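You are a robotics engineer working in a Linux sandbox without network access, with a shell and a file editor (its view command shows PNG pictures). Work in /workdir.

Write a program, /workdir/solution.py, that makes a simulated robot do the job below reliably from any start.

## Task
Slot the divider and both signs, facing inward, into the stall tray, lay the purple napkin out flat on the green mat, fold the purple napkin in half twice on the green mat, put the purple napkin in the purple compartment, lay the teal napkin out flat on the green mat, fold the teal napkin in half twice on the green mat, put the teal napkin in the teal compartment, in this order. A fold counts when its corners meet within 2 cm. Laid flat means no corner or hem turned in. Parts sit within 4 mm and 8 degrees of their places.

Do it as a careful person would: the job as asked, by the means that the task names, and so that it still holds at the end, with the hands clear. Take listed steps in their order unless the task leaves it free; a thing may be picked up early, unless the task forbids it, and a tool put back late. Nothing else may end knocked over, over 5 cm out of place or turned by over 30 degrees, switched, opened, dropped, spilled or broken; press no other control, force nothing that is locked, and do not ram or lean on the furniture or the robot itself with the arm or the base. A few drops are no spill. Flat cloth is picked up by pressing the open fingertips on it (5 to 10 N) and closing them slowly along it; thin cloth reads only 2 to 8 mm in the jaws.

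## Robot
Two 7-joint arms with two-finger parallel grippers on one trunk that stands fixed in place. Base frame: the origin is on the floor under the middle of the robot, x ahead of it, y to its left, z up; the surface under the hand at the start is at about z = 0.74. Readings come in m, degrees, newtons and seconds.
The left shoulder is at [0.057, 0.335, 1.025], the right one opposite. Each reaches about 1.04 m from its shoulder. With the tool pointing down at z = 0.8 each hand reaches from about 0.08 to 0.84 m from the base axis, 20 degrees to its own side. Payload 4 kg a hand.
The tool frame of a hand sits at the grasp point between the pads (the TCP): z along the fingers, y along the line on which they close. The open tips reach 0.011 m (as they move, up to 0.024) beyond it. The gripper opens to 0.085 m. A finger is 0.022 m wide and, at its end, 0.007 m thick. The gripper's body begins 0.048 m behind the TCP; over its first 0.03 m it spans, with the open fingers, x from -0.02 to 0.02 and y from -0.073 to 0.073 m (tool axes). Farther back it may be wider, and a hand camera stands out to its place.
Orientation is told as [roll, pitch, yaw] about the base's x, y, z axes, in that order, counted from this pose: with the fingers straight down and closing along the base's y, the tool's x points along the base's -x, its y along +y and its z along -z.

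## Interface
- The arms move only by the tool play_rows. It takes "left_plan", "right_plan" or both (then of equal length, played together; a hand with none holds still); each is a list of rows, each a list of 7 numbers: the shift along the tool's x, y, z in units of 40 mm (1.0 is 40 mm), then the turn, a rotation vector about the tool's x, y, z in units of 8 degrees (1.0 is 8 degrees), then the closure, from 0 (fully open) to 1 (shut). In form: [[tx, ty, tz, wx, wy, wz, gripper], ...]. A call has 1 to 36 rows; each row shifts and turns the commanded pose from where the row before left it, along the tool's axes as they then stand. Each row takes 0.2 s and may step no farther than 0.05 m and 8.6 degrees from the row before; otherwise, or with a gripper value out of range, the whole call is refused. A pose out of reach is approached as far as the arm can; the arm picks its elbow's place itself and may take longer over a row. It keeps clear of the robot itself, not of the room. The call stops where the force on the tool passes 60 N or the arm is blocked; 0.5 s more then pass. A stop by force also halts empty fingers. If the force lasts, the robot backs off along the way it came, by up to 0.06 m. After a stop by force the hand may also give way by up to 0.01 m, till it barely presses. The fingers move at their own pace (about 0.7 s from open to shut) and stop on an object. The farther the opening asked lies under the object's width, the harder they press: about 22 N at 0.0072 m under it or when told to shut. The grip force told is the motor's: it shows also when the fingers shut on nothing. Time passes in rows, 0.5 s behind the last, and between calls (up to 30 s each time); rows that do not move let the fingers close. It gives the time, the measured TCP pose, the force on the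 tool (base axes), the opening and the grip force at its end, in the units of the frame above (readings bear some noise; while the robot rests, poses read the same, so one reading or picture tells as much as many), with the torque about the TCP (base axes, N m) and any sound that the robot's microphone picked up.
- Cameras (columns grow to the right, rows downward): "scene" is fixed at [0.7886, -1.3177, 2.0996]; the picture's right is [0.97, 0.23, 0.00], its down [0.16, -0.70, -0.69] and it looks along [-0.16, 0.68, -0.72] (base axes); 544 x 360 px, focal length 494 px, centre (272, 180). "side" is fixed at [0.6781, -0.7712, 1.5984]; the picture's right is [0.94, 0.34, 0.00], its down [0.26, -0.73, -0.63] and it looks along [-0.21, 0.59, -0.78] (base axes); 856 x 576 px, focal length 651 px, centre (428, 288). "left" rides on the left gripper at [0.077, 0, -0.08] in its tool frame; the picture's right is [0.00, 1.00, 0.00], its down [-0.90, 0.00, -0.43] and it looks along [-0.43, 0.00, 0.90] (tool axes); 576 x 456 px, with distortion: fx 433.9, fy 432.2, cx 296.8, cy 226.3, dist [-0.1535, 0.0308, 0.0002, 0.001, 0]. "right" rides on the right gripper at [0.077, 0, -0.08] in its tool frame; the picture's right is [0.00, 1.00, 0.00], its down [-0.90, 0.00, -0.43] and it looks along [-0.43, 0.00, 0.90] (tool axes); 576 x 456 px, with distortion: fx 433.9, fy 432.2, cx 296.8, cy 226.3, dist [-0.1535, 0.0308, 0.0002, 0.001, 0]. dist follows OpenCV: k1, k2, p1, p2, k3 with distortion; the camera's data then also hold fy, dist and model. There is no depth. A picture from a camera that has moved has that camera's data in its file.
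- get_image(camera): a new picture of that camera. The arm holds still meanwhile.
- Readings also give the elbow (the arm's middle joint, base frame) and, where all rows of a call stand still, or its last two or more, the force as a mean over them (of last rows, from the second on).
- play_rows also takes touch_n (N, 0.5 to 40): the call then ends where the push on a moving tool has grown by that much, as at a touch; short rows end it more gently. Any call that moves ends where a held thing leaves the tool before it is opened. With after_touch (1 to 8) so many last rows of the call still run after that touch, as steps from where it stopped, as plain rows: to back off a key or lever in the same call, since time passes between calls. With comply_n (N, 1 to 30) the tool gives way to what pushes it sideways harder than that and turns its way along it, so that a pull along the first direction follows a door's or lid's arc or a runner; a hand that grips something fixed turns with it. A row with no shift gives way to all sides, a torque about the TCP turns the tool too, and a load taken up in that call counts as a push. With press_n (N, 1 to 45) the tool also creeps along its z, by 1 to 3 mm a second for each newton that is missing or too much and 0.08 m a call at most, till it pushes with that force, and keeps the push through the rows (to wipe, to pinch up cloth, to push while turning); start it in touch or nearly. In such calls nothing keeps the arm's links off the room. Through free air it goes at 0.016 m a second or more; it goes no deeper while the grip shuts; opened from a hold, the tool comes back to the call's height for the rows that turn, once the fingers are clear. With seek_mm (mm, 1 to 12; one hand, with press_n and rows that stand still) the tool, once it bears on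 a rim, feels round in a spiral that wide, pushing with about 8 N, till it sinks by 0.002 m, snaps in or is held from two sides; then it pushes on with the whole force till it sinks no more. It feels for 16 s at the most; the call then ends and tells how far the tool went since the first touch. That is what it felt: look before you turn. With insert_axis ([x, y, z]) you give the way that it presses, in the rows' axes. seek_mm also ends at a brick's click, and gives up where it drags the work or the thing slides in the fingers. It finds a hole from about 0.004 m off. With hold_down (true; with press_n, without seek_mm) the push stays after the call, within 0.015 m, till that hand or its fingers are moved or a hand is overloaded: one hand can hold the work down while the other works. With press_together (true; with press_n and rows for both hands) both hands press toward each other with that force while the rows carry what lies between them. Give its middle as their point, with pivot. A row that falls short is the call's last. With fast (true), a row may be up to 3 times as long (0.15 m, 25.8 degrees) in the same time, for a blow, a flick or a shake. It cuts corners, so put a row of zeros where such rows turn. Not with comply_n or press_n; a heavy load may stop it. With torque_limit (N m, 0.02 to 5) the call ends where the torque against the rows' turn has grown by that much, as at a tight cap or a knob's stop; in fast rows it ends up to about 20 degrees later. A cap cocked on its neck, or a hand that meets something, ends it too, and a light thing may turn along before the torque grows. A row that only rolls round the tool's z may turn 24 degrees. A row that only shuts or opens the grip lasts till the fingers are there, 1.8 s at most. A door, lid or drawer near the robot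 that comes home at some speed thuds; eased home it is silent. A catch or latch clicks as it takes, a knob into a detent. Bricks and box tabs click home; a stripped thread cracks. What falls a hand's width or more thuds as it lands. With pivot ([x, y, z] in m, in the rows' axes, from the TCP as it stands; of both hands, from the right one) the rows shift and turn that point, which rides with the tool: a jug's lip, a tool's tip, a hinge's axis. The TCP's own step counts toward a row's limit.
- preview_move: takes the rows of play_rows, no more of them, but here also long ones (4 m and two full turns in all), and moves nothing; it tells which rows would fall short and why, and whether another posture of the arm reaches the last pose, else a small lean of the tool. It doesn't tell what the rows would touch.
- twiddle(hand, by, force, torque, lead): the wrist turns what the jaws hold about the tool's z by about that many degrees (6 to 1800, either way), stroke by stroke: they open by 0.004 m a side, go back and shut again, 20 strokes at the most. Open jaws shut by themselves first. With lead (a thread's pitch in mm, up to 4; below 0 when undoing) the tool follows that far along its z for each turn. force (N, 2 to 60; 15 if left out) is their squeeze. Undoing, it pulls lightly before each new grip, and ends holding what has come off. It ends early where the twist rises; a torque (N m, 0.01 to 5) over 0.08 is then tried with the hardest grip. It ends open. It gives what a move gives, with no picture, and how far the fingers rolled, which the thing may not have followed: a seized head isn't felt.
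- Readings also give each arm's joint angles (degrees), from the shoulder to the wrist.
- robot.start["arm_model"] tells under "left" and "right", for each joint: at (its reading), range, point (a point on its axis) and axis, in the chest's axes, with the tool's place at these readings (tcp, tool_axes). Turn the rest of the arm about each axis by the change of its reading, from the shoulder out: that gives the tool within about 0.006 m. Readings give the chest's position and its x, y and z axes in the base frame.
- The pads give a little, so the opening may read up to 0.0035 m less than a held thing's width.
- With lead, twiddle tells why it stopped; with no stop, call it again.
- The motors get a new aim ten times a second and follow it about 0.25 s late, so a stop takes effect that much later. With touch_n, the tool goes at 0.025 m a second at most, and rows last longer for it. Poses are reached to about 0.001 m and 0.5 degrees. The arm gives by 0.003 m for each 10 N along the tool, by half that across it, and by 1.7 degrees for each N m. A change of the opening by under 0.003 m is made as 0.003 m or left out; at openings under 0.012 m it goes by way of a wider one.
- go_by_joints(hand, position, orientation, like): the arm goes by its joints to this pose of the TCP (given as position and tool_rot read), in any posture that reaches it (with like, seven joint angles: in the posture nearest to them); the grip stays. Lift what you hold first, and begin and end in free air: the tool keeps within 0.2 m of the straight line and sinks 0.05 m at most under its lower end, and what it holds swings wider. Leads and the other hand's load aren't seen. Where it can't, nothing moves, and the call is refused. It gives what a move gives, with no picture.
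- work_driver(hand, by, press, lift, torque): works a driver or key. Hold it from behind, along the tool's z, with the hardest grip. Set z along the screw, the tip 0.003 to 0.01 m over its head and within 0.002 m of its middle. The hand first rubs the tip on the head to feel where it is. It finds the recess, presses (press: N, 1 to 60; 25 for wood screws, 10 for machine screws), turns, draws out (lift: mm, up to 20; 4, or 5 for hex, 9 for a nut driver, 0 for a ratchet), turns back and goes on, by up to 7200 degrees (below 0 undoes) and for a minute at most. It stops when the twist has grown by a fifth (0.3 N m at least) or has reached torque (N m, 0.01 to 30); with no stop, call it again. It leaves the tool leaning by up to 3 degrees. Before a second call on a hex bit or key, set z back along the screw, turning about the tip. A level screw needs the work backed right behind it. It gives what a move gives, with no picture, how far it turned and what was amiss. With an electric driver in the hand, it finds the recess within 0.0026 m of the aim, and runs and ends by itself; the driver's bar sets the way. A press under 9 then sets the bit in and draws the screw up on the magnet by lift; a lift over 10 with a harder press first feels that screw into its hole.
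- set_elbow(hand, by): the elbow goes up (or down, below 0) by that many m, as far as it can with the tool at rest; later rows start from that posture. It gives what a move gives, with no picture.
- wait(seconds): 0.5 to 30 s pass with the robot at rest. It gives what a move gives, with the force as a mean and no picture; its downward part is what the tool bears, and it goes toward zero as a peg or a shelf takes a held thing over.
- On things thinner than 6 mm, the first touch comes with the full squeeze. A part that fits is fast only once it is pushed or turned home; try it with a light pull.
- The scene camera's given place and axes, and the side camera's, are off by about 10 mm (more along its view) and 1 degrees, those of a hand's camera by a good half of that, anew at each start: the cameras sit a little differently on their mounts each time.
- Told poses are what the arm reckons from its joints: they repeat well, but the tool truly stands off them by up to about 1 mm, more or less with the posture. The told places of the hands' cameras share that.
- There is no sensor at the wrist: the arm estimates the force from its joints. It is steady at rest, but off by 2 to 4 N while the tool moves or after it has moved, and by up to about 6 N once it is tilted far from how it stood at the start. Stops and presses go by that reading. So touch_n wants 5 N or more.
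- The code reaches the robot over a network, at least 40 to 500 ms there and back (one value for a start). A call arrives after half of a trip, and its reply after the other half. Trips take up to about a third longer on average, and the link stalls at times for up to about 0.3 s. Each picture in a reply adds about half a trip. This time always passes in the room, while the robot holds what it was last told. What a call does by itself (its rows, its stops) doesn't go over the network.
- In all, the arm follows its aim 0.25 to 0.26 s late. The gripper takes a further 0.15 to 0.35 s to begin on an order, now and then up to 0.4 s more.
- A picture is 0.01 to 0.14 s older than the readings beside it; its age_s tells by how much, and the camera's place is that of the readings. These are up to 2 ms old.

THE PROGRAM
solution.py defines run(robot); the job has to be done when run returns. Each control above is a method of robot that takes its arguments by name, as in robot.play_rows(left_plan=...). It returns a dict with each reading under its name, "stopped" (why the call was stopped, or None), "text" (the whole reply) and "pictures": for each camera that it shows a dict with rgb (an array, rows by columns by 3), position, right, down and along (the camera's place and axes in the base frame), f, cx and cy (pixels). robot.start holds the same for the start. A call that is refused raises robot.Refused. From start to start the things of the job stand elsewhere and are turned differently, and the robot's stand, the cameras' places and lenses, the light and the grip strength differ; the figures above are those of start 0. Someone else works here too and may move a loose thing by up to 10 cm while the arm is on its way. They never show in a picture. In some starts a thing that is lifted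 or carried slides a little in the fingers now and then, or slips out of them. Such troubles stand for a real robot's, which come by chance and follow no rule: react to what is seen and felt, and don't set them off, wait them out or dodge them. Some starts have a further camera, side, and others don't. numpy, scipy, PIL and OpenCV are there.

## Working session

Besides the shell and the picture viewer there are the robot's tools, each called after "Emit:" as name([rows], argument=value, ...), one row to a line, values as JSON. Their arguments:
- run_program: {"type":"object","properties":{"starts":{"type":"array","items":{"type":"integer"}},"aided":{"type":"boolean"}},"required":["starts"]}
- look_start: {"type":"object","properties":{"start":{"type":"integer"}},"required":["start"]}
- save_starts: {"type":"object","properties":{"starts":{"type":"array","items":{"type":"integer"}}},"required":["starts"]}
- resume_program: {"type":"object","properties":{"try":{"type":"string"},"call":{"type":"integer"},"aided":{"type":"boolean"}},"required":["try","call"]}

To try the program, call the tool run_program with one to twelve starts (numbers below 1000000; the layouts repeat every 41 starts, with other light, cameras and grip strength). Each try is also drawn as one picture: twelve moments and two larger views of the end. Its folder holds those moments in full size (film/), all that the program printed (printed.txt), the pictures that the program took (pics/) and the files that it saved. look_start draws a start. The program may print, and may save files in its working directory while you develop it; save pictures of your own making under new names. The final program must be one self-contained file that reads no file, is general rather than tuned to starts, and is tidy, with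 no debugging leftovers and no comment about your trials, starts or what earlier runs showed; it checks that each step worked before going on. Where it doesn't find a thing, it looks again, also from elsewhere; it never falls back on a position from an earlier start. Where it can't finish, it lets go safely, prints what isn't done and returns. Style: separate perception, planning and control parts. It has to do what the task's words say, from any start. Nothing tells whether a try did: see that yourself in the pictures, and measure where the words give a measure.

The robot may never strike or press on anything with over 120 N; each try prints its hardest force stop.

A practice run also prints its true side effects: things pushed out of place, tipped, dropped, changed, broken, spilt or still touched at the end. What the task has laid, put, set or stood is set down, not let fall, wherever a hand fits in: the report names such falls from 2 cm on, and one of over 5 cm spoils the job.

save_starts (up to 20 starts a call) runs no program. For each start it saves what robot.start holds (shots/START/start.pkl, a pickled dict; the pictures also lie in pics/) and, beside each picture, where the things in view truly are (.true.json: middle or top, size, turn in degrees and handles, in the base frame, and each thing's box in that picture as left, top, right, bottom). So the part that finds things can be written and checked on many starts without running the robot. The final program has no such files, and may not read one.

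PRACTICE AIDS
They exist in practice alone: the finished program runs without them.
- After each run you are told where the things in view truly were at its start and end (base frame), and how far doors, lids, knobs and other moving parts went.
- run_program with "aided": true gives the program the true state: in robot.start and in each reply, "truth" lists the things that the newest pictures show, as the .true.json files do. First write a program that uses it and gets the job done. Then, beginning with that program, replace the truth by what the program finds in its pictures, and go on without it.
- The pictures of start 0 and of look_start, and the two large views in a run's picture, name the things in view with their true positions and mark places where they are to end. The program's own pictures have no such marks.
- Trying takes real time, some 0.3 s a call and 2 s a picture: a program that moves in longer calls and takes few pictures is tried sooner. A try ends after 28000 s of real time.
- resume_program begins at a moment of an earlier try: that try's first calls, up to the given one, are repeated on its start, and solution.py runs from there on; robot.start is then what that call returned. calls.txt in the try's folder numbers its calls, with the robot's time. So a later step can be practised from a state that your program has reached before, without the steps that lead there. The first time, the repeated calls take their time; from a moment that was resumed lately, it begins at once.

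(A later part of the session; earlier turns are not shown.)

```bash
cd /workdir; cat src/c_plan.py; cat src/d_control.py
```

```text
# ======================================================================================
# Planning
# ======================================================================================

UPRIGHT = np.zeros(3)
SHOULDERS = {hand: np.array([0.06, 0.335 * SIDE[hand], 1.025]) for hand in HANDS}
WRIST_BEHIND_TCP = 0.31
WRIST_RANGE = (0.25, 0.72)
TRAVEL_HEIGHT = 0.87


def tool_axes(yaw, lean):
    return Rotation.from_rotvec(np.cross(Z, lean), degrees=True).as_matrix() @ turn_about_z(yaw) @ FINGERS_DOWN


@dataclass(frozen=True)
class Pose:
    """A hand's state. The wrist leans toward `lean`, by as many degrees as that vector is long."""
    point: np.ndarray
    yaw: float
    lean: np.ndarray
    opening: float

    @staticmethod
    def placing(in_tool, at, yaw, lean=UPRIGHT, opening=FULL_OPENING):
        """The pose that brings a point of the tool frame to a place."""
        return Pose(at - tool_axes(yaw, lean) @ in_tool, yaw, lean, opening)

    @staticmethod
    def tips_at(at, yaw, lean=UPRIGHT, opening=FULL_OPENING):
        return Pose.placing(tip_reach(opening) * Z, at, yaw, lean, opening)

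    @staticmethod
    def from_axes(point, axes, opening):
        up = -axes[:, 2]
        lean = up * [1, 1, 0] / max(np.hypot(*up[:2]), 1e-9) * np.degrees(np.arccos(min(up[2], 1.0)))
        turn = axes.T @ tool_axes(0.0, lean)
        return Pose(point, float(np.degrees(np.arctan2(turn[1, 0], turn[0, 0])) % 360), lean, opening)

    @property
    def axes(self):
        return tool_axes(self.yaw, self.lean)

    @property
    def tips(self):
        return self.point + self.axes[:, 2] * tip_reach(self.opening)

    def moved(self, shift):
        return replace(self, point=self.point + shift)

    def raised_to(self, z):
        return self.moved(Z * max(0.0, z - self.point[2]))

    def opened(self, opening):
        return replace(self, opening=opening)

    def toward(self, other, share):
        return Pose(*(a + (b - a) * share for a, b in
                      ((self.point, other.point), (self.yaw, other.yaw), (self.lean, other.lean))), other.opening)


def in_reach(hand, pose):
    stretch = np.linalg.norm(pose.point - WRIST_BEHIND_TCP * pose.axes[:, 2] - SHOULDERS[hand])
    return WRIST_RANGE[0] <= stretch <= WRIST_RANGE[1]


def rest_pose(hand, mat):
    """Out of the other hand's way and of the scene camera's view."""
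    y = max(mat.y, 0.05) + 0.41 if hand == "left" else min(mat.y, 0.0) - 0.5
    return Pose(np.array([0.36, y, 1.05]), 270.0 if hand == "left" else 180.0, UPRIGHT, FULL_OPENING)


def elbow_up_posture(hand, pose, outward=0.0):
    """Rough joint angles that leave the wrist free to turn either way, with the elbow swung outward by that angle."""
    offset = pose.point - SHOULDERS[hand]
    bearing = np.degrees(np.arctan2(offset[1], offset[0]))
    return [-SIDE[hand] * bearing - 0.6 * outward, 15.0 + outward, -outward, 92.0, 0.6 * outward, 73.0,
            -SIDE[hand] * (pose.yaw - 180 - bearing) - 0.5 * outward]


def view_pose(hand, target, distance, yaw, opening=FULL_OPENING):
    """Puts the target in the middle of what the fingers leave free of the picture; None if out of reach."""
    spot = CAMERA_PLACE + distance * np.array([-0.31, 0.0, 0.95])
    homeward = (SHOULDERS[hand] - target) * [1, 1, 0]
    for angle in sorted(range(-16, 33, 4), key=abs):
        pose = Pose.placing(spot, target, yaw, angle * homeward / np.linalg.norm(homeward), opening)
        if in_reach(hand, pose):
            return pose
    return None


def search_spots(near):
    """Places to look down on, which together cover the table's working area; the nearest first."""
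    spots = [Place(x, y) for x in (0.42, 0.68) for y in np.arange(-0.5, 0.6, 0.25)]
    return sorted(spots, key=near.distance)


# ---- The divider and the signs -------------------------------------------------------

PART_YAW = {"left": 90.0, "right": 270.0}
PART_OPENING = 0.024
GRIP_DEPTH = 0.02


@dataclass(frozen=True)
class Grip:
    """A hold on an upright part's upper edge. The wrist leans in the part's plane, toward its own y."""
    part: Part
    hand: str
    lean: float
    slid: float = 0.0

    def in_tool(self, points):
        """Where points of the part, counted from its foot, lie in the tool frame."""
        tips = (self.part.size[2] - GRIP_DEPTH + self.slid) * Z
        return tip_reach(0.0) * Z + (points - tips) @ tool_axes(PART_YAW[self.hand], self.lean * Y)

    def pose(self, place, foot, tilt=0.0, opening=0.0):
        """The pose for the part's foot at this point of the place's frame, its +y end lowered by `tilt`."""
        return Pose.placing(self.in_tool(np.zeros(3)), place.at(*foot), place.yaw + PART_YAW[self.hand],
                            (self.lean + tilt) * place.axes[:, 1], opening)


def choose_grip(part, block, tray):
    """The most upright grip with which one hand reaches both the part's stand and its seat."""
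    for angle in range(0, 45, 4):
        for hand in ("right", "left"):
            grip = Grip(part, hand, angle * SIDE[hand])
            ends = (grip.pose(block, part.stand), grip.pose(tray, part.seat))
            if all(in_reach(hand, pose.moved(0.06 * Z)) for pose in ends):
                return grip
    raise Trouble(f"no hand reaches both the {part.name} and its seat")


# ---- The napkins ---------------------------------------------------------------------

DRAG_INSET = 0.01
DRAG_LEAN = 4.0
PINCH_SPREAD = 0.118
FIRST_PINCHES = (0.03, 0.056, 0.085)
CLOTH_RELEASE = 0.014
STOW_X, STOW_DEPTH, STOW_LEAN, JOG_DEPTH, JOG_GAP, F2 = 0.058, 0.04, 25, 0.004, 0.009, 15


@dataclass(frozen=True)
class Drag:
    """Open fingertips pressed on a napkin just inside its leading hem, and where they take it."""
    start: Pose
    end: Pose


@dataclass(frozen=True)
class Pinch:
    """Open fingertips pressed on cloth, which close along it by `pace` in each row until `gap` is left.

    With `pin`, the hand follows so that the finger on that side stays where it is.
    """
    start: Pose
    force: float
    pace: float = FULL_OPENING
    gap: float = 0.0
    pin: tuple = (0.0, 0.0, 0.0)

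    def closing(self, pressed):
        wide = self.start.opening
        openings = [wide] * 3 + list(np.arange(wide - self.pace, self.gap + 0.003, -self.pace)) + [self.gap] * 5
        return [pressed.opened(now).moved(np.array(self.pin) * (wide - before) / 2)
                for before, now in zip(openings, openings[1:])]

    @property
    def end(self):
        return self.closing(self.start)[-1]


def fold_place(mat):
    """Where a napkin is laid out: on the mat, as near as may be to the middle between the shoulders."""
    return mat.shifted(-0.01, -np.clip(mat.y, -0.05, 0.06))


def next_drag(napkin, goal):
    """The next straight pull toward the goal, first into its lane and then along it; None once there."""
    x, y, _ = goal.to_own(napkin.at())
    if abs(x) < 0.014 and abs(y) < 0.02 and abs(napkin.yaw - goal.yaw) < 4:
        return None
    if abs(x) > max(0.014, min(0.045, 0.3 * abs(y))):
        lead, yaw = -np.sign(x) * X, 180.0
        end = goal.shifted(np.sign(x) * min(0.022, 0.1 * abs(y)), y)
    else:
        lead, yaw, end = (-Y if y > 0 else Y), 270.0, goal
    poses = (Pose.tips_at(place.at(*lead[:2] * (NAPKIN / 2 - DRAG_INSET)), place.yaw + yaw, -DRAG_LEAN * place.axes @ lead)
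             for place in (napkin, end))
    return Drag(*poses)


def middle_pinches(packet):
    """Across a napkin folded once: a light tuck at its crease, which starts a ridge in both layers, and the hold."""
    near, far = packet.span_x(0.0)
    tuck = packet.place.at(far - 0.018, np.mean(packet.span_y(far - 0.03, 0.008)) + 0.001)
    hold = packet.place.at(near + 0.063, np.mean(packet.span_y(near + 0.038)) + 0.001)
    yaw = packet.place.yaw + 180
    return (Pinch(Pose.tips_at(tuck, yaw, opening=0.03), 12, gap=0.016),
            Pinch(Pose.tips_at(hold, yaw, opening=0.057), F2, pace=0.012))


def crease_pinch(packet):
    """One finger pins a napkin folded twice; the other pushes the second crease up against it."""
    x = packet.span_x(0.03)[0] + STOW_X
    opening = STOW_DEPTH + 0.008
    spot = packet.place.at(x, packet.span_y(x)[0] - 0.008 + opening / 2)
    return Pinch(Pose.tips_at(spot, packet.place.yaw + 180, opening=opening), 10, 0.006, pin=packet.place.axes[:, 1])


def corner_pinch(packet, floor, room=np.inf):
    """Nudges the loose corners together from both sides, within walls that far from the packet's frame."""
    corners = packet.corners() @ turn_about_z(45)
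    middle = turn_about_z(45) @ (corners.min(axis=0) + corners.max(axis=0)) / 2 - JOG_DEPTH * OPEN_CORNER
    free = np.sqrt(2) * (room - max(-middle[0], middle[1])) - FINGER_WIDTH / 2 - FINGER_THICKNESS
    for angle in range(0, 25, 2):
        spot = packet.place.at(*middle[:2], floor + FINGER_WIDTH / 2 * np.sin(np.radians(angle)))
        start = Pose.tips_at(spot, packet.place.yaw + 135, -angle * packet.place.axes @ OPEN_CORNER, min(0.06, 2 * free))
        if free > 0.012 and in_reach("right", start):
            return Pinch(start, 5, 0.008, JOG_GAP)
    return None


def fold_path(pinch, over, way, yaw, lean):
    """From a pinch on the middle line: lift till both halves hang, then lay them down by trailing their hems.

    Gives stages, each as poses and a step; the ramp begins above `over` and runs along `way`.
    """
    hanging = NAPKIN / 2 - pinch.start.opening / 2 + 0.006

    def pose(along, height, angle=lean, opening=0.0):
        return Pose.tips_at(over + along * way + height * Z, yaw, angle * way, opening)

    return [([pinch.end.raised_to(TABLE + hanging + 0.046)], 0.015),
            ([pose(0.0, hanging + 0.022)] * 3, 0.02),
            ([pose(0.0, hanging + 0.008), pose(0.13, hanging - 0.04), pose(0.24, 0.008)], 0.012),
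            ([pose(0.24, 0.008, opening=CLOTH_RELEASE), pose(0.265, 0.012, opening=CLOTH_RELEASE)], 0.007),
            ([pose(0.27, 0.04, lean / 2, CLOTH_RELEASE), pose(0.265, 0.13, 0.0, CLOTH_RELEASE)], 0.03)]


def stow_path(pinch, tray, colour):
    """From a pinch by the second crease: lift, come in over the compartment's near wall and lay the packet down."""
    def pose(y, height, opening=0.0):
        spot = tray.at(COMPARTMENT_X[colour] + STOW_X - 0.055, y + STOW_DEPTH - 0.04, TABLE + height)
        return Pose.tips_at(spot, tray.yaw + 180, -STOW_LEAN * tray.axes[:, 1], opening)

    down = pose(-0.046, 0.014, CLOTH_RELEASE)
    return [([pinch.end.raised_to(TABLE + 0.174)], 0.015),
            ([pose(0.14, 0.13)], 0.02),
            ([pose(0.07, 0.115), pose(0.02, 0.06), pose(-0.031, 0.04), pose(-0.046, 0.014)], 0.012),
            ([down, down.moved(-0.045 * down.axes[:, 2])], 0.007)]

# ======================================================================================
# Control
# ======================================================================================

ROWS_PER_CALL = 36
SHIFT_UNIT = 0.04
TURN_UNIT = 8.0
BUMP_FORCE = 25.0
EMPTY_WIDTH = 0.0008
LEAST_YAW = {"left": -30.0, "right": 30.0}


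class Dropped(Trouble):
    """What a hand carried is no longer between its fingers."""


class Arms:
    """Moves the hands through poses and keeps the latest readings."""

    def __init__(self, robot):
        self.robot, self.readings = robot, robot.start
        self.openings = {hand: min(self.width(hand), FULL_OPENING) for hand in HANDS}

    def pose(self, hand):
        axes = Rotation.from_euler("xyz", self.readings[f"{hand}_tool_rot"], degrees=True).as_matrix() @ FINGERS_DOWN
        pose = Pose.from_axes(np.array(self.readings[f"{hand}_position"]), axes, self.openings[hand])
        return replace(pose, yaw=(pose.yaw - LEAST_YAW[hand]) % 360 + LEAST_YAW[hand])

    def width(self, hand):
        return self.readings[f"{hand}_grip_width"]

    def force(self, hand):
        return float(np.linalg.norm(self.readings[f"{hand}_wrist_force"]))

    def holds(self, hand):
        return self.openings[hand] == 0.0 and self.width(hand) > EMPTY_WIDTH

    def reset_posture(self, hand, pose, outward=0.0):
        like = elbow_up_posture(hand, pose, outward)
        for _ in range(2):
            self.readings = self.robot.go_by_joints(
                hand=hand, position=pose.point.tolist(), orientation=[0.0, 0.0, (pose.yaw + 180) % 360 - 180],
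                like=[float(angle) for angle in like])
            if np.abs(np.array(self.readings[f"{hand}_joint angles"]) - like).max() < 45:
                return

    def move(self, paths, step=0.04, **options):
        """Take hands through their lists of poses, in step with each other. Tells whether a touch ended it."""
        hands = list(paths)
        steps = self._in_steps(paths, step)
        for _ in range(len(steps) + 3):
            self._play(hands, steps[:ROWS_PER_CALL], options)
            played = min(len(steps), ROWS_PER_CALL)
            if self.readings["stopped"]:
                if "touch_n" in options or "seek_mm" in options:
                    return True
                if max(map(self.force, hands)) > BUMP_FORCE + options.get("press_n", 0):
                    raise Trouble("a hand has run into something")
                played = self._nearest_step(hands, steps[:played]) + 1
            steps = steps[played:]
            if not steps:
                break
        for hand in hands:
            miss = self.pose(hand).point - paths[hand][-1].point
            if np.linalg.norm(miss[:2] if "press_n" in options else miss) > 0.015:
                raise Trouble(f"the {hand} hand does not get to where it is sent")
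        return False

    def go(self, hand, *poses, **options):
        return self.move({hand: list(poses)}, **options)

    def travel(self, targets, height=TRAVEL_HEIGHT):
        """Go to poses by way of a height at which the fingers clear all that stands on the table."""
        paths = {}
        for hand, pose in targets.items():
            paths[hand] = [self.pose(hand).raised_to(height), pose.raised_to(height), pose]
        self.move(paths)

    def stay(self, hands, rows=1, opening=None, **options):
        paths = {hand: [self.pose(hand).opened(self.openings[hand] if opening is None else opening)] * rows
                 for hand in hands}
        return self.move(paths, **options)

    def shift(self, hands, shift, **options):
        return self.move({hand: [self.pose(hand).moved(shift)] for hand in hands}, **options)

    def press_on_table(self, poses, force):
        """From a little above, set the fingertips down at these poses and press."""
        self.move({hand: [pose.moved(height * Z) for height in (0.03, 0.018, 0.008, 0.004)] for hand, pose in poses.items()})
        self.stay(poses, 5, press_n=force)

    def pinch(self, pinches):
        """Press the fingertips on cloth and close them along it; tells whether all hands then hold something."""
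        force = max(pinch.force for pinch in pinches.values())
        self.press_on_table({hand: pinch.start for hand, pinch in pinches.items()}, force)
        self.move({hand: pinch.closing(self.pose(hand)) for hand, pinch in pinches.items()}, press_n=force)
        return all(map(self.holds, pinches))

    def leave_cloth(self, hands):
        """Take the fingertips off the cloth before they open, so that they do not draw it apart."""
        self.shift(hands, 0.003 * Z)
        self.move({hand: [self.pose(hand).opened(0.016).moved(height * Z) for height in (0, 0.04)] for hand in hands},
                  step=0.012)

    def drag(self, hand, end, force):
        """Slide the pressed fingertips over the table to this pose."""
        here = self.pose(hand)
        self.go(hand, *[here] * 3, end.moved(Z * (here.point[2] - end.point[2])), step=0.012, press_n=force)

    def _in_steps(self, paths, step):
        steps, before = [], [self.pose(hand) for hand in paths]
        for poses in zip(*paths.values()):
            count = max(max(np.linalg.norm(b.point - a.point) / step,
                            (abs(b.yaw - a.yaw) + np.linalg.norm(b.lean - a.lean)) / TURN_UNIT)
                        for a, b in zip(before, poses))
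            count = max(1, int(np.ceil(count)))
            steps += [[a.toward(b, (i + 1) / count) for a, b in zip(before, poses)] for i in range(count)]
            before = poses
        return steps

    def _play(self, hands, steps, options):
        plans = {}
        for hand, poses in zip(hands, zip(*steps)):
            before, rows = self.pose(hand), []
            for pose in poses:
                shift = before.axes.T @ (pose.point - before.point) / SHIFT_UNIT
                turn = Rotation.from_matrix(before.axes.T @ pose.axes).as_rotvec(degrees=True) / TURN_UNIT
                rows.append([float(v) for v in (*shift, *turn, 1 - pose.opening / FULL_OPENING)])
                before = pose
            plans[f"{hand}_plan"] = rows
        self.readings = self.robot.play_rows(**plans, **options)
        self.openings.update((hand, pose.opening) for hand, pose in zip(hands, steps[-1]))

    def _nearest_step(self, hands, steps):
        """Where in its steps a call was cut short."""
        gaps = [sum(np.linalg.norm(pose.point - self.pose(hand).point) + abs(pose.opening - self.width(hand))
                    + np.linalg.norm(pose.axes - self.pose(hand).axes) * 0.1
                    for hand, pose in zip(hands, poses)) for poses in steps]
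        return int(np.argmin(gaps))


class Cameras:
    """Takes pictures and applies what has been learnt about each camera."""

    def __init__(self, robot):
        self.robot = robot
        self.fixed = [name for name in ("scene", "side") if name in robot.start["pictures"]]
        self.mounts, self.casts, self.loads = {}, {}, {}

    def picture(self, name):
        data = self.robot.get_image(camera=name)["pictures"][name]
        picture = Picture(data, self.mounts.get(name, np.zeros(6)), self.casts.get(name, np.zeros(3)))
        if name in HANDS:
            picture.hide_fingers()
        if name in self.loads:
            picture.hide(picture.from_tool(self.loads[name]))
        return picture
```

```bash
cd /workdir; cat src/e_job.py; cat src/z_dev.py; cat vc.py
```

```text
# ======================================================================================
# The job
# ======================================================================================

WORK_AREA = Place(0.5, 0.05)
WORK_SPAN = (1.0, 1.7)
CARRY_HEIGHT = 0.83


class Bench:
    """The robot at the table, with what it last saw of the things on it."""

    def __init__(self, robot):
        self.arms, self.cameras = Arms(robot), Cameras(robot)
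        self.mat, self.tray, self.block = WORK_AREA, None, None
        self.divided = False

    def set_up(self):
        self.mat = find_mat(self.cameras.picture("scene"), WORK_AREA, WORK_SPAN) or WORK_AREA
        for hand in sorted(HANDS, key=lambda h: -SIDE[h] * self.arms.pose(h).point[1]):
            self.arms.reset_posture(hand, rest_pose(hand, self.mat))
        for hand in HANDS:
            self._calibrate(hand)

    def _calibrate(self, hand):
        for _ in range(2):
            self.mat, _ = self.locate("mat", hand, self.mat, find_mat, lambda _, rough: rough, 270.0, 0.48)
            middle, pictures = self.mat.at(0.0, 0.04 * SIDE[hand], 1.0), []
            poses = [Pose(middle, yaw, UPRIGHT, FULL_OPENING) for yaw in (270.0, 180.0, 90.0)]
            for pose in poses + [Pose(self.mat.at(0.0, -0.06, 0.86), 90.0, UPRIGHT, FULL_OPENING)]:
                self.arms.go(hand, pose, pose)
                pictures.append(self.cameras.picture(hand))
            found = calibrate(pictures[:-1], pictures[-1], self.mat, self.arms.width(hand))
            if found:
                self.cameras.mounts[hand], self.mat = found
                self.cameras.casts[hand] = colour_cast(pictures[1], self.mat)
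                return
        raise Trouble(f"the {hand} camera's pictures of the mat do not agree")

    def rest(self, *hands):
        for hand in hands:
            pose = rest_pose(hand, self.mat).opened(0.0 if self.arms.holds(hand) else FULL_OPENING)
            if np.linalg.norm(self.arms.pose(hand).point - pose.point) > 0.05:
                self.arms.travel({hand: pose})

    def look(self, hand, target, yaw, distance):
        """A picture from above the target, with the other hand out of the way; None if out of reach."""
        pose = view_pose(hand, target, distance, yaw, 0.0 if self.arms.holds(hand) else FULL_OPENING)
        if pose is None:
            return None
        self.rest(*(other for other in HANDS if other != hand))
        self.arms.travel({hand: pose})
        return self.cameras.picture(hand)

    def locate(self, name, hand, guess, find, fit, yaw, distance, aside=0.0):
        """A thing's exact place and a picture of it. Follows it if it has been moved, and searches if it is lost."""
        for lead in self._leads(guess, find):
            for attempt in range(3):
                picture = self.look(hand, lead.at(aside), lead.yaw + yaw, distance + 0.02 * attempt)
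                rough = picture and find(picture, lead, (0.7, 0.7))
                if not rough:
                    break
                place = rough.distance(lead) < 0.03 and fit(picture, rough)
                if place:
                    return place, picture
                lead = rough
        raise Trouble(f"the {name} is not to be found")

    def _leads(self, guess, find):
        """Rough places: the last known one, then what the fixed cameras show, then what the hands see from high up."""
        if guess:
            yield guess
        for name in self.cameras.fixed:
            yield from filter(None, [find(self.cameras.picture(name), WORK_AREA, WORK_SPAN)])
        for spot in search_spots(guess or self.mat):
            hand = "left" if spot.y > 0.1 else "right"
            picture = self.look(hand, spot.at(), 270.0, 0.5)
            yield from filter(None, [picture and find(picture, spot, (0.9, 0.9))])

    def locate_tray(self, hand):
        self.tray, picture = self.locate("tray", hand, self.tray, find_tray, partial(fit_tray, divided=self.divided),
                                         PART_YAW[hand], 0.34, aside=0.08)
        return picture

    def locate_block(self, hand):
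        self.block, _ = self.locate("block of parts", hand, self.block, find_block, fit_block, PART_YAW[hand], 0.33)


class Fitter:
    """Takes the divider and the signs from the block to their seats in the tray."""

    def __init__(self, bench):
        self.bench, self.arms, self.cameras = bench, bench.arms, bench.cameras

    def fit(self, part):
        bench = self.bench
        if bench.block is None:
            bench.locate_tray("right")
            bench.locate_block("right")
        for _ in range(3):
            grip = self._take(part)
            try:
                return self._insert(grip)
            except Dropped:
                self._release(grip)
        raise Trouble(f"the {part.name} keeps slipping out of the fingers")

    def _insert(self, grip):
        for _ in range(4):
            if (self._slot_divider if grip.part is DIVIDER else self._slot_sign)(grip):
                self._release(grip)
                self.bench.divided = True
                return self._check_seat(grip)
            self.arms.shift([grip.hand], 0.04 * Z, step=0.01)
            self._check_held(grip)
            self.bench.locate_tray(grip.hand)
        raise Trouble(f"the {grip.part.name} does not go into its slot")

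    def _take(self, part):
        bench, arms = self.bench, self.arms
        for _ in range(4):
            hand = choose_grip(part, bench.block, bench.tray).hand
            bench.locate_tray(hand)
            bench.locate_block(hand)
            grip = choose_grip(part, bench.block, bench.tray)
            if grip.hand != hand:
                continue
            pose = grip.pose(bench.block, part.stand, opening=PART_OPENING)
            arms.travel({hand: pose.moved(0.05 * Z)})
            picture = self.cameras.picture(hand)
            if not still_there(picture, block_marks(picture, bench.block), bench.block):
                continue
            arms.go(hand, pose.moved(0.028 * Z))
            if not arms.go(hand, pose, step=0.005, touch_n=10):
                arms.go(hand, pose)
                arms.stay([hand], opening=0.0)
                arms.stay([hand], 2)
                if arms.holds(hand) and arms.width(hand) < part.size[0] + 0.003:
                    arms.shift([hand], 0.02 * Z, step=0.007)
                    self.cameras.loads[hand] = grip.in_tool(part.corners)
                    return grip
                arms.stay([hand], opening=PART_OPENING)
            arms.shift([hand], 0.05 * Z, step=0.015)
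        raise Trouble(f"the {part.name} cannot be gripped")

    def _hover(self, grip, foot, tilt=0.0):
        """Bring the part's foot to this point over the tray; tells whether the tray is still there."""
        tray = self.bench.tray
        pose = grip.pose(tray, foot, tilt)
        self.arms.travel({grip.hand: pose}, height=grip.pose(tray, (0.0, 0.0, CARRY_HEIGHT)).point[2])
        self.arms.go(grip.hand, pose)
        self._check_held(grip)
        picture = self.cameras.picture(grip.hand)
        return still_there(picture, felt_marks(picture, tray, self.bench.divided), tray)

    def _check_held(self, grip):
        if not self.arms.holds(grip.hand):
            raise Dropped(f"the {grip.part.name} has slipped out of the fingers")

    def _lower(self, grip, foot, tilt=0.0, force=8):
        """Go down by feel; gives how far short of that foot point the part has stopped."""
        pose = grip.pose(self.bench.tray, foot, tilt)
        self._check_held(grip)
        self.arms.go(grip.hand, pose, step=0.004, touch_n=force)
        self._check_held(grip)
        return self.arms.pose(grip.hand).point[2] - pose.point[2]

    def _slot_divider(self, grip):
        """Tilted, one lower corner goes into its channel first; the other follows once it is clear of its wall."""
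        x, tilt, tray = DIVIDER.seat[0], 3.5, self.bench.tray
        if not self._hover(grip, (x, -0.002, TRAY_RIM + 0.025), tilt):
            return False
        short = self._lower(grip, (x, -0.002, TRAY_RIM - 0.002), tilt)
        if short > 0.002:
            grip = replace(grip, slid=short + 0.003)
        self.arms.go(grip.hand, *(grip.pose(tray, (x, y, TRAY_RIM - 0.002), tilt) for y in (-0.002, 0.002)), step=0.004)
        if self._lower(grip, (x, 0.002, TRAY_RIM - 0.011), tilt, force=10) > 0.003:
            return False
        self.arms.go(grip.hand, grip.pose(tray, (x, 0.001, TRAY_RIM - 0.012)), step=0.004)
        return self._lower(grip, (x, 0.0005, TRAY_FLOOR - 0.005), force=12) < 0.012

    def _slot_sign(self, grip):
        x, y, z = grip.part.seat
        if not self._hover(grip, (x, y, TRAY_RIM + 0.02)):
            return False
        if self._lower(grip, (x, y, z - 0.004)) < 0.014:
            return True
        before = self.arms.pose(grip.hand)
        self.arms.stay([grip.hand], 2, press_n=10, seek_mm=4, insert_axis=(before.axes.T @ -Z).tolist())
        self._check_held(grip)
        return before.point[2] - self.arms.pose(grip.hand).point[2] > 0.007

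    def _release(self, grip):
        self.arms.stay([grip.hand], 1, opening=0.02)
        self.arms.stay([grip.hand], 1)
        self.arms.shift([grip.hand], 0.06 * Z, step=0.02)
        del self.cameras.loads[grip.hand]

    def _check_seat(self, grip):
        bench, part = self.bench, grip.part
        for _ in range(2):
            picture = bench.locate_tray(grip.hand)
            offset = divider_rise(picture, bench.tray) if part is DIVIDER else sign_offset(picture, bench.tray, part.seat)
            if offset is not None and np.abs(offset).max() < 0.006:
                return
        raise Trouble(f"the {part.name} is not seen in its seat")


class Folder:
    """Lays one napkin out, folds it twice and puts it away."""

    def __init__(self, bench, colour):
        self.bench, self.arms, self.cameras, self.colour = bench, bench.arms, bench.cameras, colour
        self.napkin = self.packet = None

    # ---- Laying out

    def lay_out(self):
        for _ in range(6):
            picture = self._look_at_napkin()
            drag = next_drag(self.napkin, fold_place(self.bench.mat))
            if drag is None:
                if not lies_flat(picture, self.colour, self.napkin):
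                    raise Trouble(f"the {self.colour} napkin does not lie flat")
                return
            self.arms.travel({"left": drag.start.moved(0.04 * Z)})
            if self._undisturbed("left"):
                self.arms.press_on_table({"left": drag.start}, 8.5)
                self.arms.drag("left", drag.end, 8.5)
                self.arms.shift(["left"], 0.06 * Z)
                shift = drag.end.tips - drag.start.tips
                self.napkin = Place(self.napkin.x + shift[0], self.napkin.y + shift[1], self.bench.mat.yaw)
        raise Trouble(f"the {self.colour} napkin does not come to lie on the mat")

    def _find(self, picture, around, span):
        return find_napkin(picture, self.colour, self.bench.tray, around, span)

    def _look_at_napkin(self):
        self.napkin, picture = self.bench.locate(f"{self.colour} napkin", "left", self.napkin, self._find,
                                                 partial(fit_napkin, colour=self.colour), 270.0, 0.42)
        return picture

    def _undisturbed(self, hand):
        return still_there(self.cameras.picture(hand), hem_marks(self.colour), self.napkin)

    # ---- Folding

    def fold_once(self):
        pinches = self._pinch_middle_line()
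        goal, (way, across, _) = fold_place(self.bench.mat), self.napkin.axes.T
        self._lay_down({hand: fold_path(pinch, goal.at(-0.17) + SIDE[hand] * PINCH_SPREAD * across, way, pinch.start.yaw, 22)
                        for hand, pinch in pinches.items()})
        self._look_on_mat(goal)
        self._check_size((NAPKIN / 2, NAPKIN))

    def _pinch_middle_line(self):
        arms = self.arms
        for _ in range(3):
            spots = {hand: self.napkin.at(0.0, SIDE[hand] * PINCH_SPREAD) for hand in HANDS}
            yaws = {hand: self.napkin.yaw + 180 + 90 * SIDE[hand] for hand in HANDS}
            for hand in HANDS:
                arms.travel({hand: Pose(spots[hand] + [0, 0.03 * SIDE[hand], 0.19], yaws[hand], UPRIGHT, FULL_OPENING)})
                spots[hand] = midline_point(self.cameras.picture(hand), self.colour, self.napkin, SIDE[hand] * PINCH_SPREAD)
            arms.move({hand: [Pose.tips_at(spots[hand] + 0.04 * Z, yaws[hand], opening=FIRST_PINCHES[0])] for hand in HANDS})
            if all(self._undisturbed(hand) for hand in HANDS):
                break
            self.lay_out()
        else:
            raise Trouble(f"the {self.colour} napkin does not stay in place")
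        for opening in FIRST_PINCHES:
            pinches = {hand: Pinch(Pose.tips_at(spots[hand], yaws[hand], opening=opening), 12) for hand in HANDS}
            if arms.pinch(pinches):
                return pinches
            arms.leave_cloth(HANDS)
        raise Trouble(f"the {self.colour} napkin cannot be pinched up")

    def fold_twice(self):
        mat = self.bench.mat
        pinch = self._pinch_packet(middle_pinches)
        self._lay_down({"right": fold_path(pinch, mat.at(0.03, 0.17), -mat.axes[:, 1], mat.yaw + 180, 42)})
        self._look_on_mat(mat.shifted(0.04, -0.01))
        self._gather_corners(lambda: self._look_on_mat(self.packet.place), TABLE, neat=0.013)

    def _pinch_packet(self, plan):
        """Make the pinches that `plan` gives for the folded napkin, of which the last has to hold it."""
        for _ in range(3):
            *tucks, hold = plan(self.packet)
            self.arms.travel({"right": (*tucks, hold)[0].start.moved(0.04 * Z)})
            if packet_unmoved(self.cameras.picture("right"), self.colour, self.bench.tray, self.packet):
                for tuck in tucks:
                    self.arms.pinch({"right": tuck})
                    self.arms.go("right", self.arms.pose("right").moved(0.04 * Z), hold.start.moved(0.04 * Z), step=0.015)
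                if self.arms.pinch({"right": hold}):
                    return hold
                self.arms.leave_cloth(["right"])
            self._look_on_mat(self.packet.place)
        raise Trouble(f"the folded {self.colour} napkin cannot be pinched up")

    def _lay_down(self, paths):
        """Play the hands' stages together, checking the hold for as long as the cloth hangs."""
        for number, stages in enumerate(zip(*paths.values())):
            self.arms.move({hand: poses for hand, (poses, _) in zip(paths, stages)}, step=stages[0][1])
            if number < 2 and not all(map(self.arms.holds, paths)):
                raise Dropped(f"the {self.colour} napkin has slipped out of the fingers")

    def _gather_corners(self, look, floor, neat, room=np.inf):
        """Nudge the loose corners together for as long as they are seen to fan out."""
        for allowed in (neat, 0.014, 0.018):
            pinch = corner_pinch(self.packet, floor, room)
            if pinch is None or self.packet.corner_spread() < allowed:
                break
            self.arms.travel({"right": pinch.start.moved(0.05 * Z)})
            self.arms.pinch({"right": pinch})
            self.arms.leave_cloth(["right"])
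            look()
        self._check_size((NAPKIN / 2, NAPKIN / 2))
        if self.packet.corner_spread() > 0.025:
            raise Trouble(f"the {self.colour} napkin's corners do not meet")

    def _look_on_mat(self, around):
        for _ in range(3):
            picture = self.bench.look("right", around.at(), 180.0, 0.31)
            self.packet = packet_on_mat(picture, self.colour, self.bench.tray, around)
            if self.packet.whole:
                return
            around = Place(*self.packet.middle[:2], around.yaw)
        raise Trouble(f"the folded {self.colour} napkin cannot be made out")

    def _check_size(self, size):
        x, y, _ = self.packet.place.to_own(self.packet.middle)
        spans = np.array([np.ptp(self.packet.span_x(y)), np.ptp(self.packet.span_y(x - 0.03))])
        if np.any(spans > np.array(size) + 0.02) or np.any(spans < np.array(size) - 0.05):
            raise Trouble(f"the {self.colour} napkin does not lie folded in half")

    # ---- Putting away

    def put_away(self):
        self.bench.locate_tray("right")
        self._look_on_mat(self.packet.place)
        pinch = self._pinch_packet(lambda packet: [crease_pinch(packet)])
        self._lay_down({"right": stow_path(pinch, self.bench.tray, self.colour)})
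        self._look_in_tray()
        self._gather_corners(self._look_in_tray, TRAY_FLOOR, neat=0.011, room=0.089)

    def _look_in_tray(self):
        picture = self.bench.look("right", self.bench.tray.at(COMPARTMENT_X[self.colour]), 180.0, 0.27)
        self.packet = packet_in_tray(picture, self.colour, self.bench.tray)


def let_go(bench):
    """Set down whatever is held by feel, open the fingers and take the hands clear."""
    arms = bench.arms
    for hand in HANDS:
        if arms.holds(hand):
            arms.shift([hand], (TABLE + 0.03 - arms.pose(hand).point[2]) * Z, step=0.005, touch_n=6)
            arms.stay([hand], opening=PART_OPENING)
    bench.rest(*HANDS)


def run(robot):
    bench = Bench(robot)
    fitter = Fitter(bench)
    steps = [("find the things on the table", bench.set_up)]
    steps += [(f"slot the {part.name} into the tray", partial(fitter.fit, part)) for part in (DIVIDER, *SIGNS)]
    for colour in COMPARTMENT_X:
        folder = Folder(bench, colour)
        steps += [(f"lay the {colour} napkin out on the mat", folder.lay_out),
                  (f"fold the {colour} napkin in half", folder.fold_once),
                  (f"fold the {colour} napkin in half again", folder.fold_twice),
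                  (f"put the {colour} napkin in its compartment", folder.put_away)]
    try:
        while steps:
            steps[0][1]()
            steps.pop(0)
    except (Trouble, robot.Refused) as trouble:
        print(f"Stopped: {trouble}. Not done: {'; '.join(name for name, _ in steps)}.")
    try:
        let_go(bench)
    except (Trouble, robot.Refused) as trouble:
        print(f"The hands are not clear: {trouble}.")

# ---------------- development hook ----------------
import os, pickle, traceback, inspect, time
np.set_printoptions(suppress=True, precision=1, linewidth=200)
class D: r=None; last={}; truth=[]; n=0; start=0; pic=None; tag=''; seen={}
def log(*a):
    with open('log.txt','a') as f: f.write('[%3.0f] '%D.last.get('clock',0)+' '.join(str(x) for x in a)+'\n')
class Proxy:
    def __init__(s,r): s.r=r; s.start=r.start; s.Refused=r.Refused; D.last=r.start; s.note(r.start)
    def note(s,o):
        if 'clock' in o: D.last=o
        if o.get('truth'):
            for t in o['truth']: D.seen[t['name']]=[]
            for t in o['truth']: D.seen[t['name']].append(t)
    def __getattr__(s,k):
        def f(**kw):
            o=getattr(s.r,k)(**kw); s.note(o); D.n+=1
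            if k=='get_image':
                c=kw['camera']; who=[fr.function for fr in inspect.stack(0)[2:7]]; who=[w for w in who if w not in('w','f','g','locate','look','<genexpr>')][0].strip('_')
                D.pic='%03d_%s_%s'%(D.n,c[0:2],who); d=dict(o['pictures'][c])
                pickle.dump((d,o.get('truth'),{x:D.last[x] for x in D.last if x not in('pictures','truth','text','arm_model')},D.bench.cameras.mounts.get(c),D.bench.cameras.casts.get(c),D.tag),open(D.pic+'.pkl','wb')); cv2.imwrite(D.pic+'.png',d['rgb'][...,::-1])
            elif o['stopped'] and 'changed by' not in o['stopped']: log('   stop',D.n,o['stopped'][:70])
            if 'out of reach' in o['text']: log('   REACH',D.n,[fr.function for fr in inspect.stack(0)[3:5]],o['text'][max(0,o['text'].find('out of reach')-60):][:200].replace('\n',' '))
            return o
        return f
def true(name,near=None):
    t=D.seen.get(name)
    if t: return t[0] if near is None else min(t,key=lambda t:np.linalg.norm(np.array(t['centre'][:2])-near[:2]))
def true_place(name):
    if name=='block':
        sg=[t for t in D.seen.get('stall sign',[]) if abs(t['foot_top_z'][0]-0.746)<0.002 and t['tilt']<5]
        if not sg: return None
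        t=max(sg,key=lambda t:t['centre'][1]); return Place(*t['centre'][:2],t['yaw']+90).shifted(0.022,-0.048)
    t=true(name)
    if not t: return None
    if 'napkin' in name:
        k=np.array(t['own_corners'])[:,:2]; d=k[3]-k[0]+k[2]-k[1]; return Place(*k.mean(0),np.degrees(np.arctan2(d[1],d[0])))
    return Place(*t.get('centre',t.get('top'))[:2],(t['yaw']+180)%180-90)
def perr(p,t): return None if p is None else 'n/a' if t is None else np.array([(p.x-t.x)*1000,(p.y-t.y)*1000,p.yaw-t.yaw])
def wrap(name,after,cls=None):
    g=getattr(cls,name) if cls else globals()[name]
    def w(*a,**k):
        r=g(*a,**k); o=after(r,*a,**k); return r if o is None else o[0]
    setattr(cls,name,w) if cls else globals().__setitem__(name,w)
def watch(fn,name,tol,quiet):
    def after(r,*a,**k):
        n=name or (k.get('colour') or [x for x in a if isinstance(x,str)][0])+' napkin'; t=true_place(n); e=perr(r,t)
        bad=r is None or (t is not None and np.hypot(*e[:2])>tol)
        if bad or not quiet: log('  ',fn,D.pic[:6],e,'BAD' if bad else '')
        if bad and HELP and t is not None and not quiet: return (t,)
    wrap(fn,after)
def corners(c):
    t=true(c+' napkin')
    if not t: return ''
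    k=np.array(t['own_corners']); Dm=np.linalg.norm(k[:,None]-k[None],axis=2)*1000; d=np.sort(Dm[np.triu_indices(4,1)])
    return ' '.join('(%d,%d,%d)'%(*((p[:2]-k[:,:2].mean(0))*1000),p[2]*1000-740) for p in k)+' top %d open %.2f'%(t['top_z']*1000-740,t['lies_open'])+' GAP %d'%(d[-1] if d[-1]<200 else d[1])
def hooks():
    watch('find_mat','green mat',60,1); watch('find_tray','stall tray',50,1); watch('find_block','block',50,1); watch('find_napkin',None,50,1)
    watch('fit_tray','stall tray',3,0); watch('fit_block','block',3,0); watch('fit_napkin',None,6,0)
    wrap('calibrate',lambda r,*a:log('cal',r and (r[0][:3]*1000,np.degrees(r[0][3:]),perr(r[1],true_place('green mat')))))
    for fn in('sign_offset','divider_rise'):
        wrap(fn,lambda r,*a,fn=fn:(log('  ',fn,D.pic[:6],None if r is None else np.round(r*1000,1)),((np.zeros(2) if fn!='hem_stray' else 0,) if HELP else None))[1])
    for fn in('still_there','packet_unmoved','lies_flat'):
        wrap(fn,lambda r,*a,fn=fn:None if r else log('  ',fn,D.pic[:6],'NO'))
    wrap('midline_point',lambda r,p,c,n,y:log('   mid',true_place(c+' napkin') and np.round(true_place(c+' napkin').to_own(r)[0]*1000,1)))
    wrap('_lower',lambda r,s,g,foot,*a,**k:log('   lower to %.0f short %.1f'%(foot[2]*1000,r*1000),D.last[g.hand+'_wrist_force']),Fitter)
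    def held(r,s,g,foot,*a):
        t=true('plywood divider' if g.part is DIVIDER else 'stall sign',s.arms.pose(g.hand).point); T=true_place('stall tray')
        if t and T: log('   over',g.hand,g.lean,(T.to_own(np.array(t['centre']))-foot-Z*g.part.size[2]/2)*1000,'tilt',t['tilt'])
    wrap('_hover',held,Fitter)
    def seat(r,s,part):
        T=true_place('stall tray'); t=true('plywood divider' if part is DIVIDER else 'stall sign',s.bench.tray.at(*part.seat))
        if t and T: log('SEAT',part.name,(T.to_own(np.array(t['centre']))-part.seat-Z*part.size[2]/2)*1000,t['yaw'],t['tilt'])
    wrap('fit',seat,Fitter)
    wrap('pinch',lambda r,s,h:log('   pinch',[s.width(x) for x in h]) if list(h.values())[0].gap==0 else log('   nudge %.0f z%.1f'%(list(h.values())[0].start.opening*1000,s.pose('right').tips[2]*1000-740)),Arms)
    for fn in('_look_on_mat','_look_in_tray'):
        wrap(fn,lambda r,s,*a,fn=fn:log('  LOOK',fn[9:],D.pic[:3],corners(s.colour),'seen %.0f'%(s.packet.corner_spread()*1000)),Folder)
    for fn in('lay_out','fold_once','fold_twice','put_away'):
        def make(fn):
            g=getattr(Folder,fn)
            def w(s):
                D.tag=s.colour+' '+fn
                try: g(s)
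                finally: log(fn.upper(),s.colour,getattr(s,'v',''))
            setattr(Folder,fn,w)
        make(fn)
    wrap('__init__',lambda r,s,robot:setattr(D,'bench',s),Bench)
_run=run
def run(robot):
    hooks(); t=time.time(); D.start=int(os.getcwd().split('start')[-1].split('_')[0])
    try: variant(robot); _run(Proxy(robot))
    except Exception: log(traceback.format_exc()[-900:])
    log('END real %.0f'%(time.time()-t))
HELP=True
STARTS=[1,2,3,4,5,6,7,8,13,15,18,37]
def cloth_only():
    def fit(s,part):
        if s.bench.tray is None: s.bench.locate_tray('right')
    Fitter.fit=fit
def lenient():
    for fn in('_check_size','_gather_corners'):
        def make(g):
            def w(s,*a,**k):
                try: g(s,*a,**k)
                except Trouble as e: log('  TROUBLE',e)
            return w
        setattr(Folder,fn,make(getattr(Folder,fn)))
def index(s): return STARTS.index(D.start)*2+(s.colour=='teal')
def before(fn,g,cls=Folder):
    o=getattr(cls,fn)
    def w(s,*a,**k): g(s,*a,**k); return o(s,*a,**k)
    setattr(cls,fn,w)
def snap(s,what,cam='right'):
    s.cameras.picture(cam); log('  snap',what,D.pic[:3],corners(s.colour))
```

```bash
cd /workdir; ls; ls -d tries/* runs/* 2>/dev/null | tail -30
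```

```text
an1.py
build.sh
cal1.py
cal2.py
cal3.py
cl.py
cl.sh
colstat.py
dl.py
dl2.py
dv.py
ex1.py
ex10.py
ex11.py
ex12.py
ex13.py
ex14.py
ex15.py
ex16.py
ex17.py
ex18.py
ex2.py
ex3.py
ex4.py
ex5.py
ex6.py
ex7.py
ex8.py
ex9.py
fk.py
good_035.py
last.sh
lib0.py
meas1.py
mont.py
pics
r2.py
reach.py
runs
shots
show.sh
solution.py
sq.py
src
st.py
start0
stat1.py
summ.py
t_blk.py
t_cal.py
t_draw.py
t_face.py
t_fit.py
t_h.py
t_obj.py
t_pk.py
t_pk2.py
t_s.py
v
v25.py
v26.py
v27.py
v28.py
v29.py
v30.py
v31.py
v32.py
v33.py
v34.py
var.py
vc.py
vis0.py
zm.py
runs/033_start37
runs/033_start4
runs/033_start5
runs/033_start6
runs/033_start7
runs/033_start8
runs/034_start1
runs/034_start13
runs/034_start15
runs/034_start18
runs/034_start2
runs/034_start3
runs/034_start37
runs/034_start4
runs/034_start5
runs/034_start6
runs/034_start7
runs/034_start8
runs/035_start43
runs/035_start44
runs/035_start45
runs/035_start46
runs/035_start47
runs/035_start48
runs/035_start49
runs/035_start50
runs/035_start51
runs/035_start52
runs/035_start53
runs/035_start54
```

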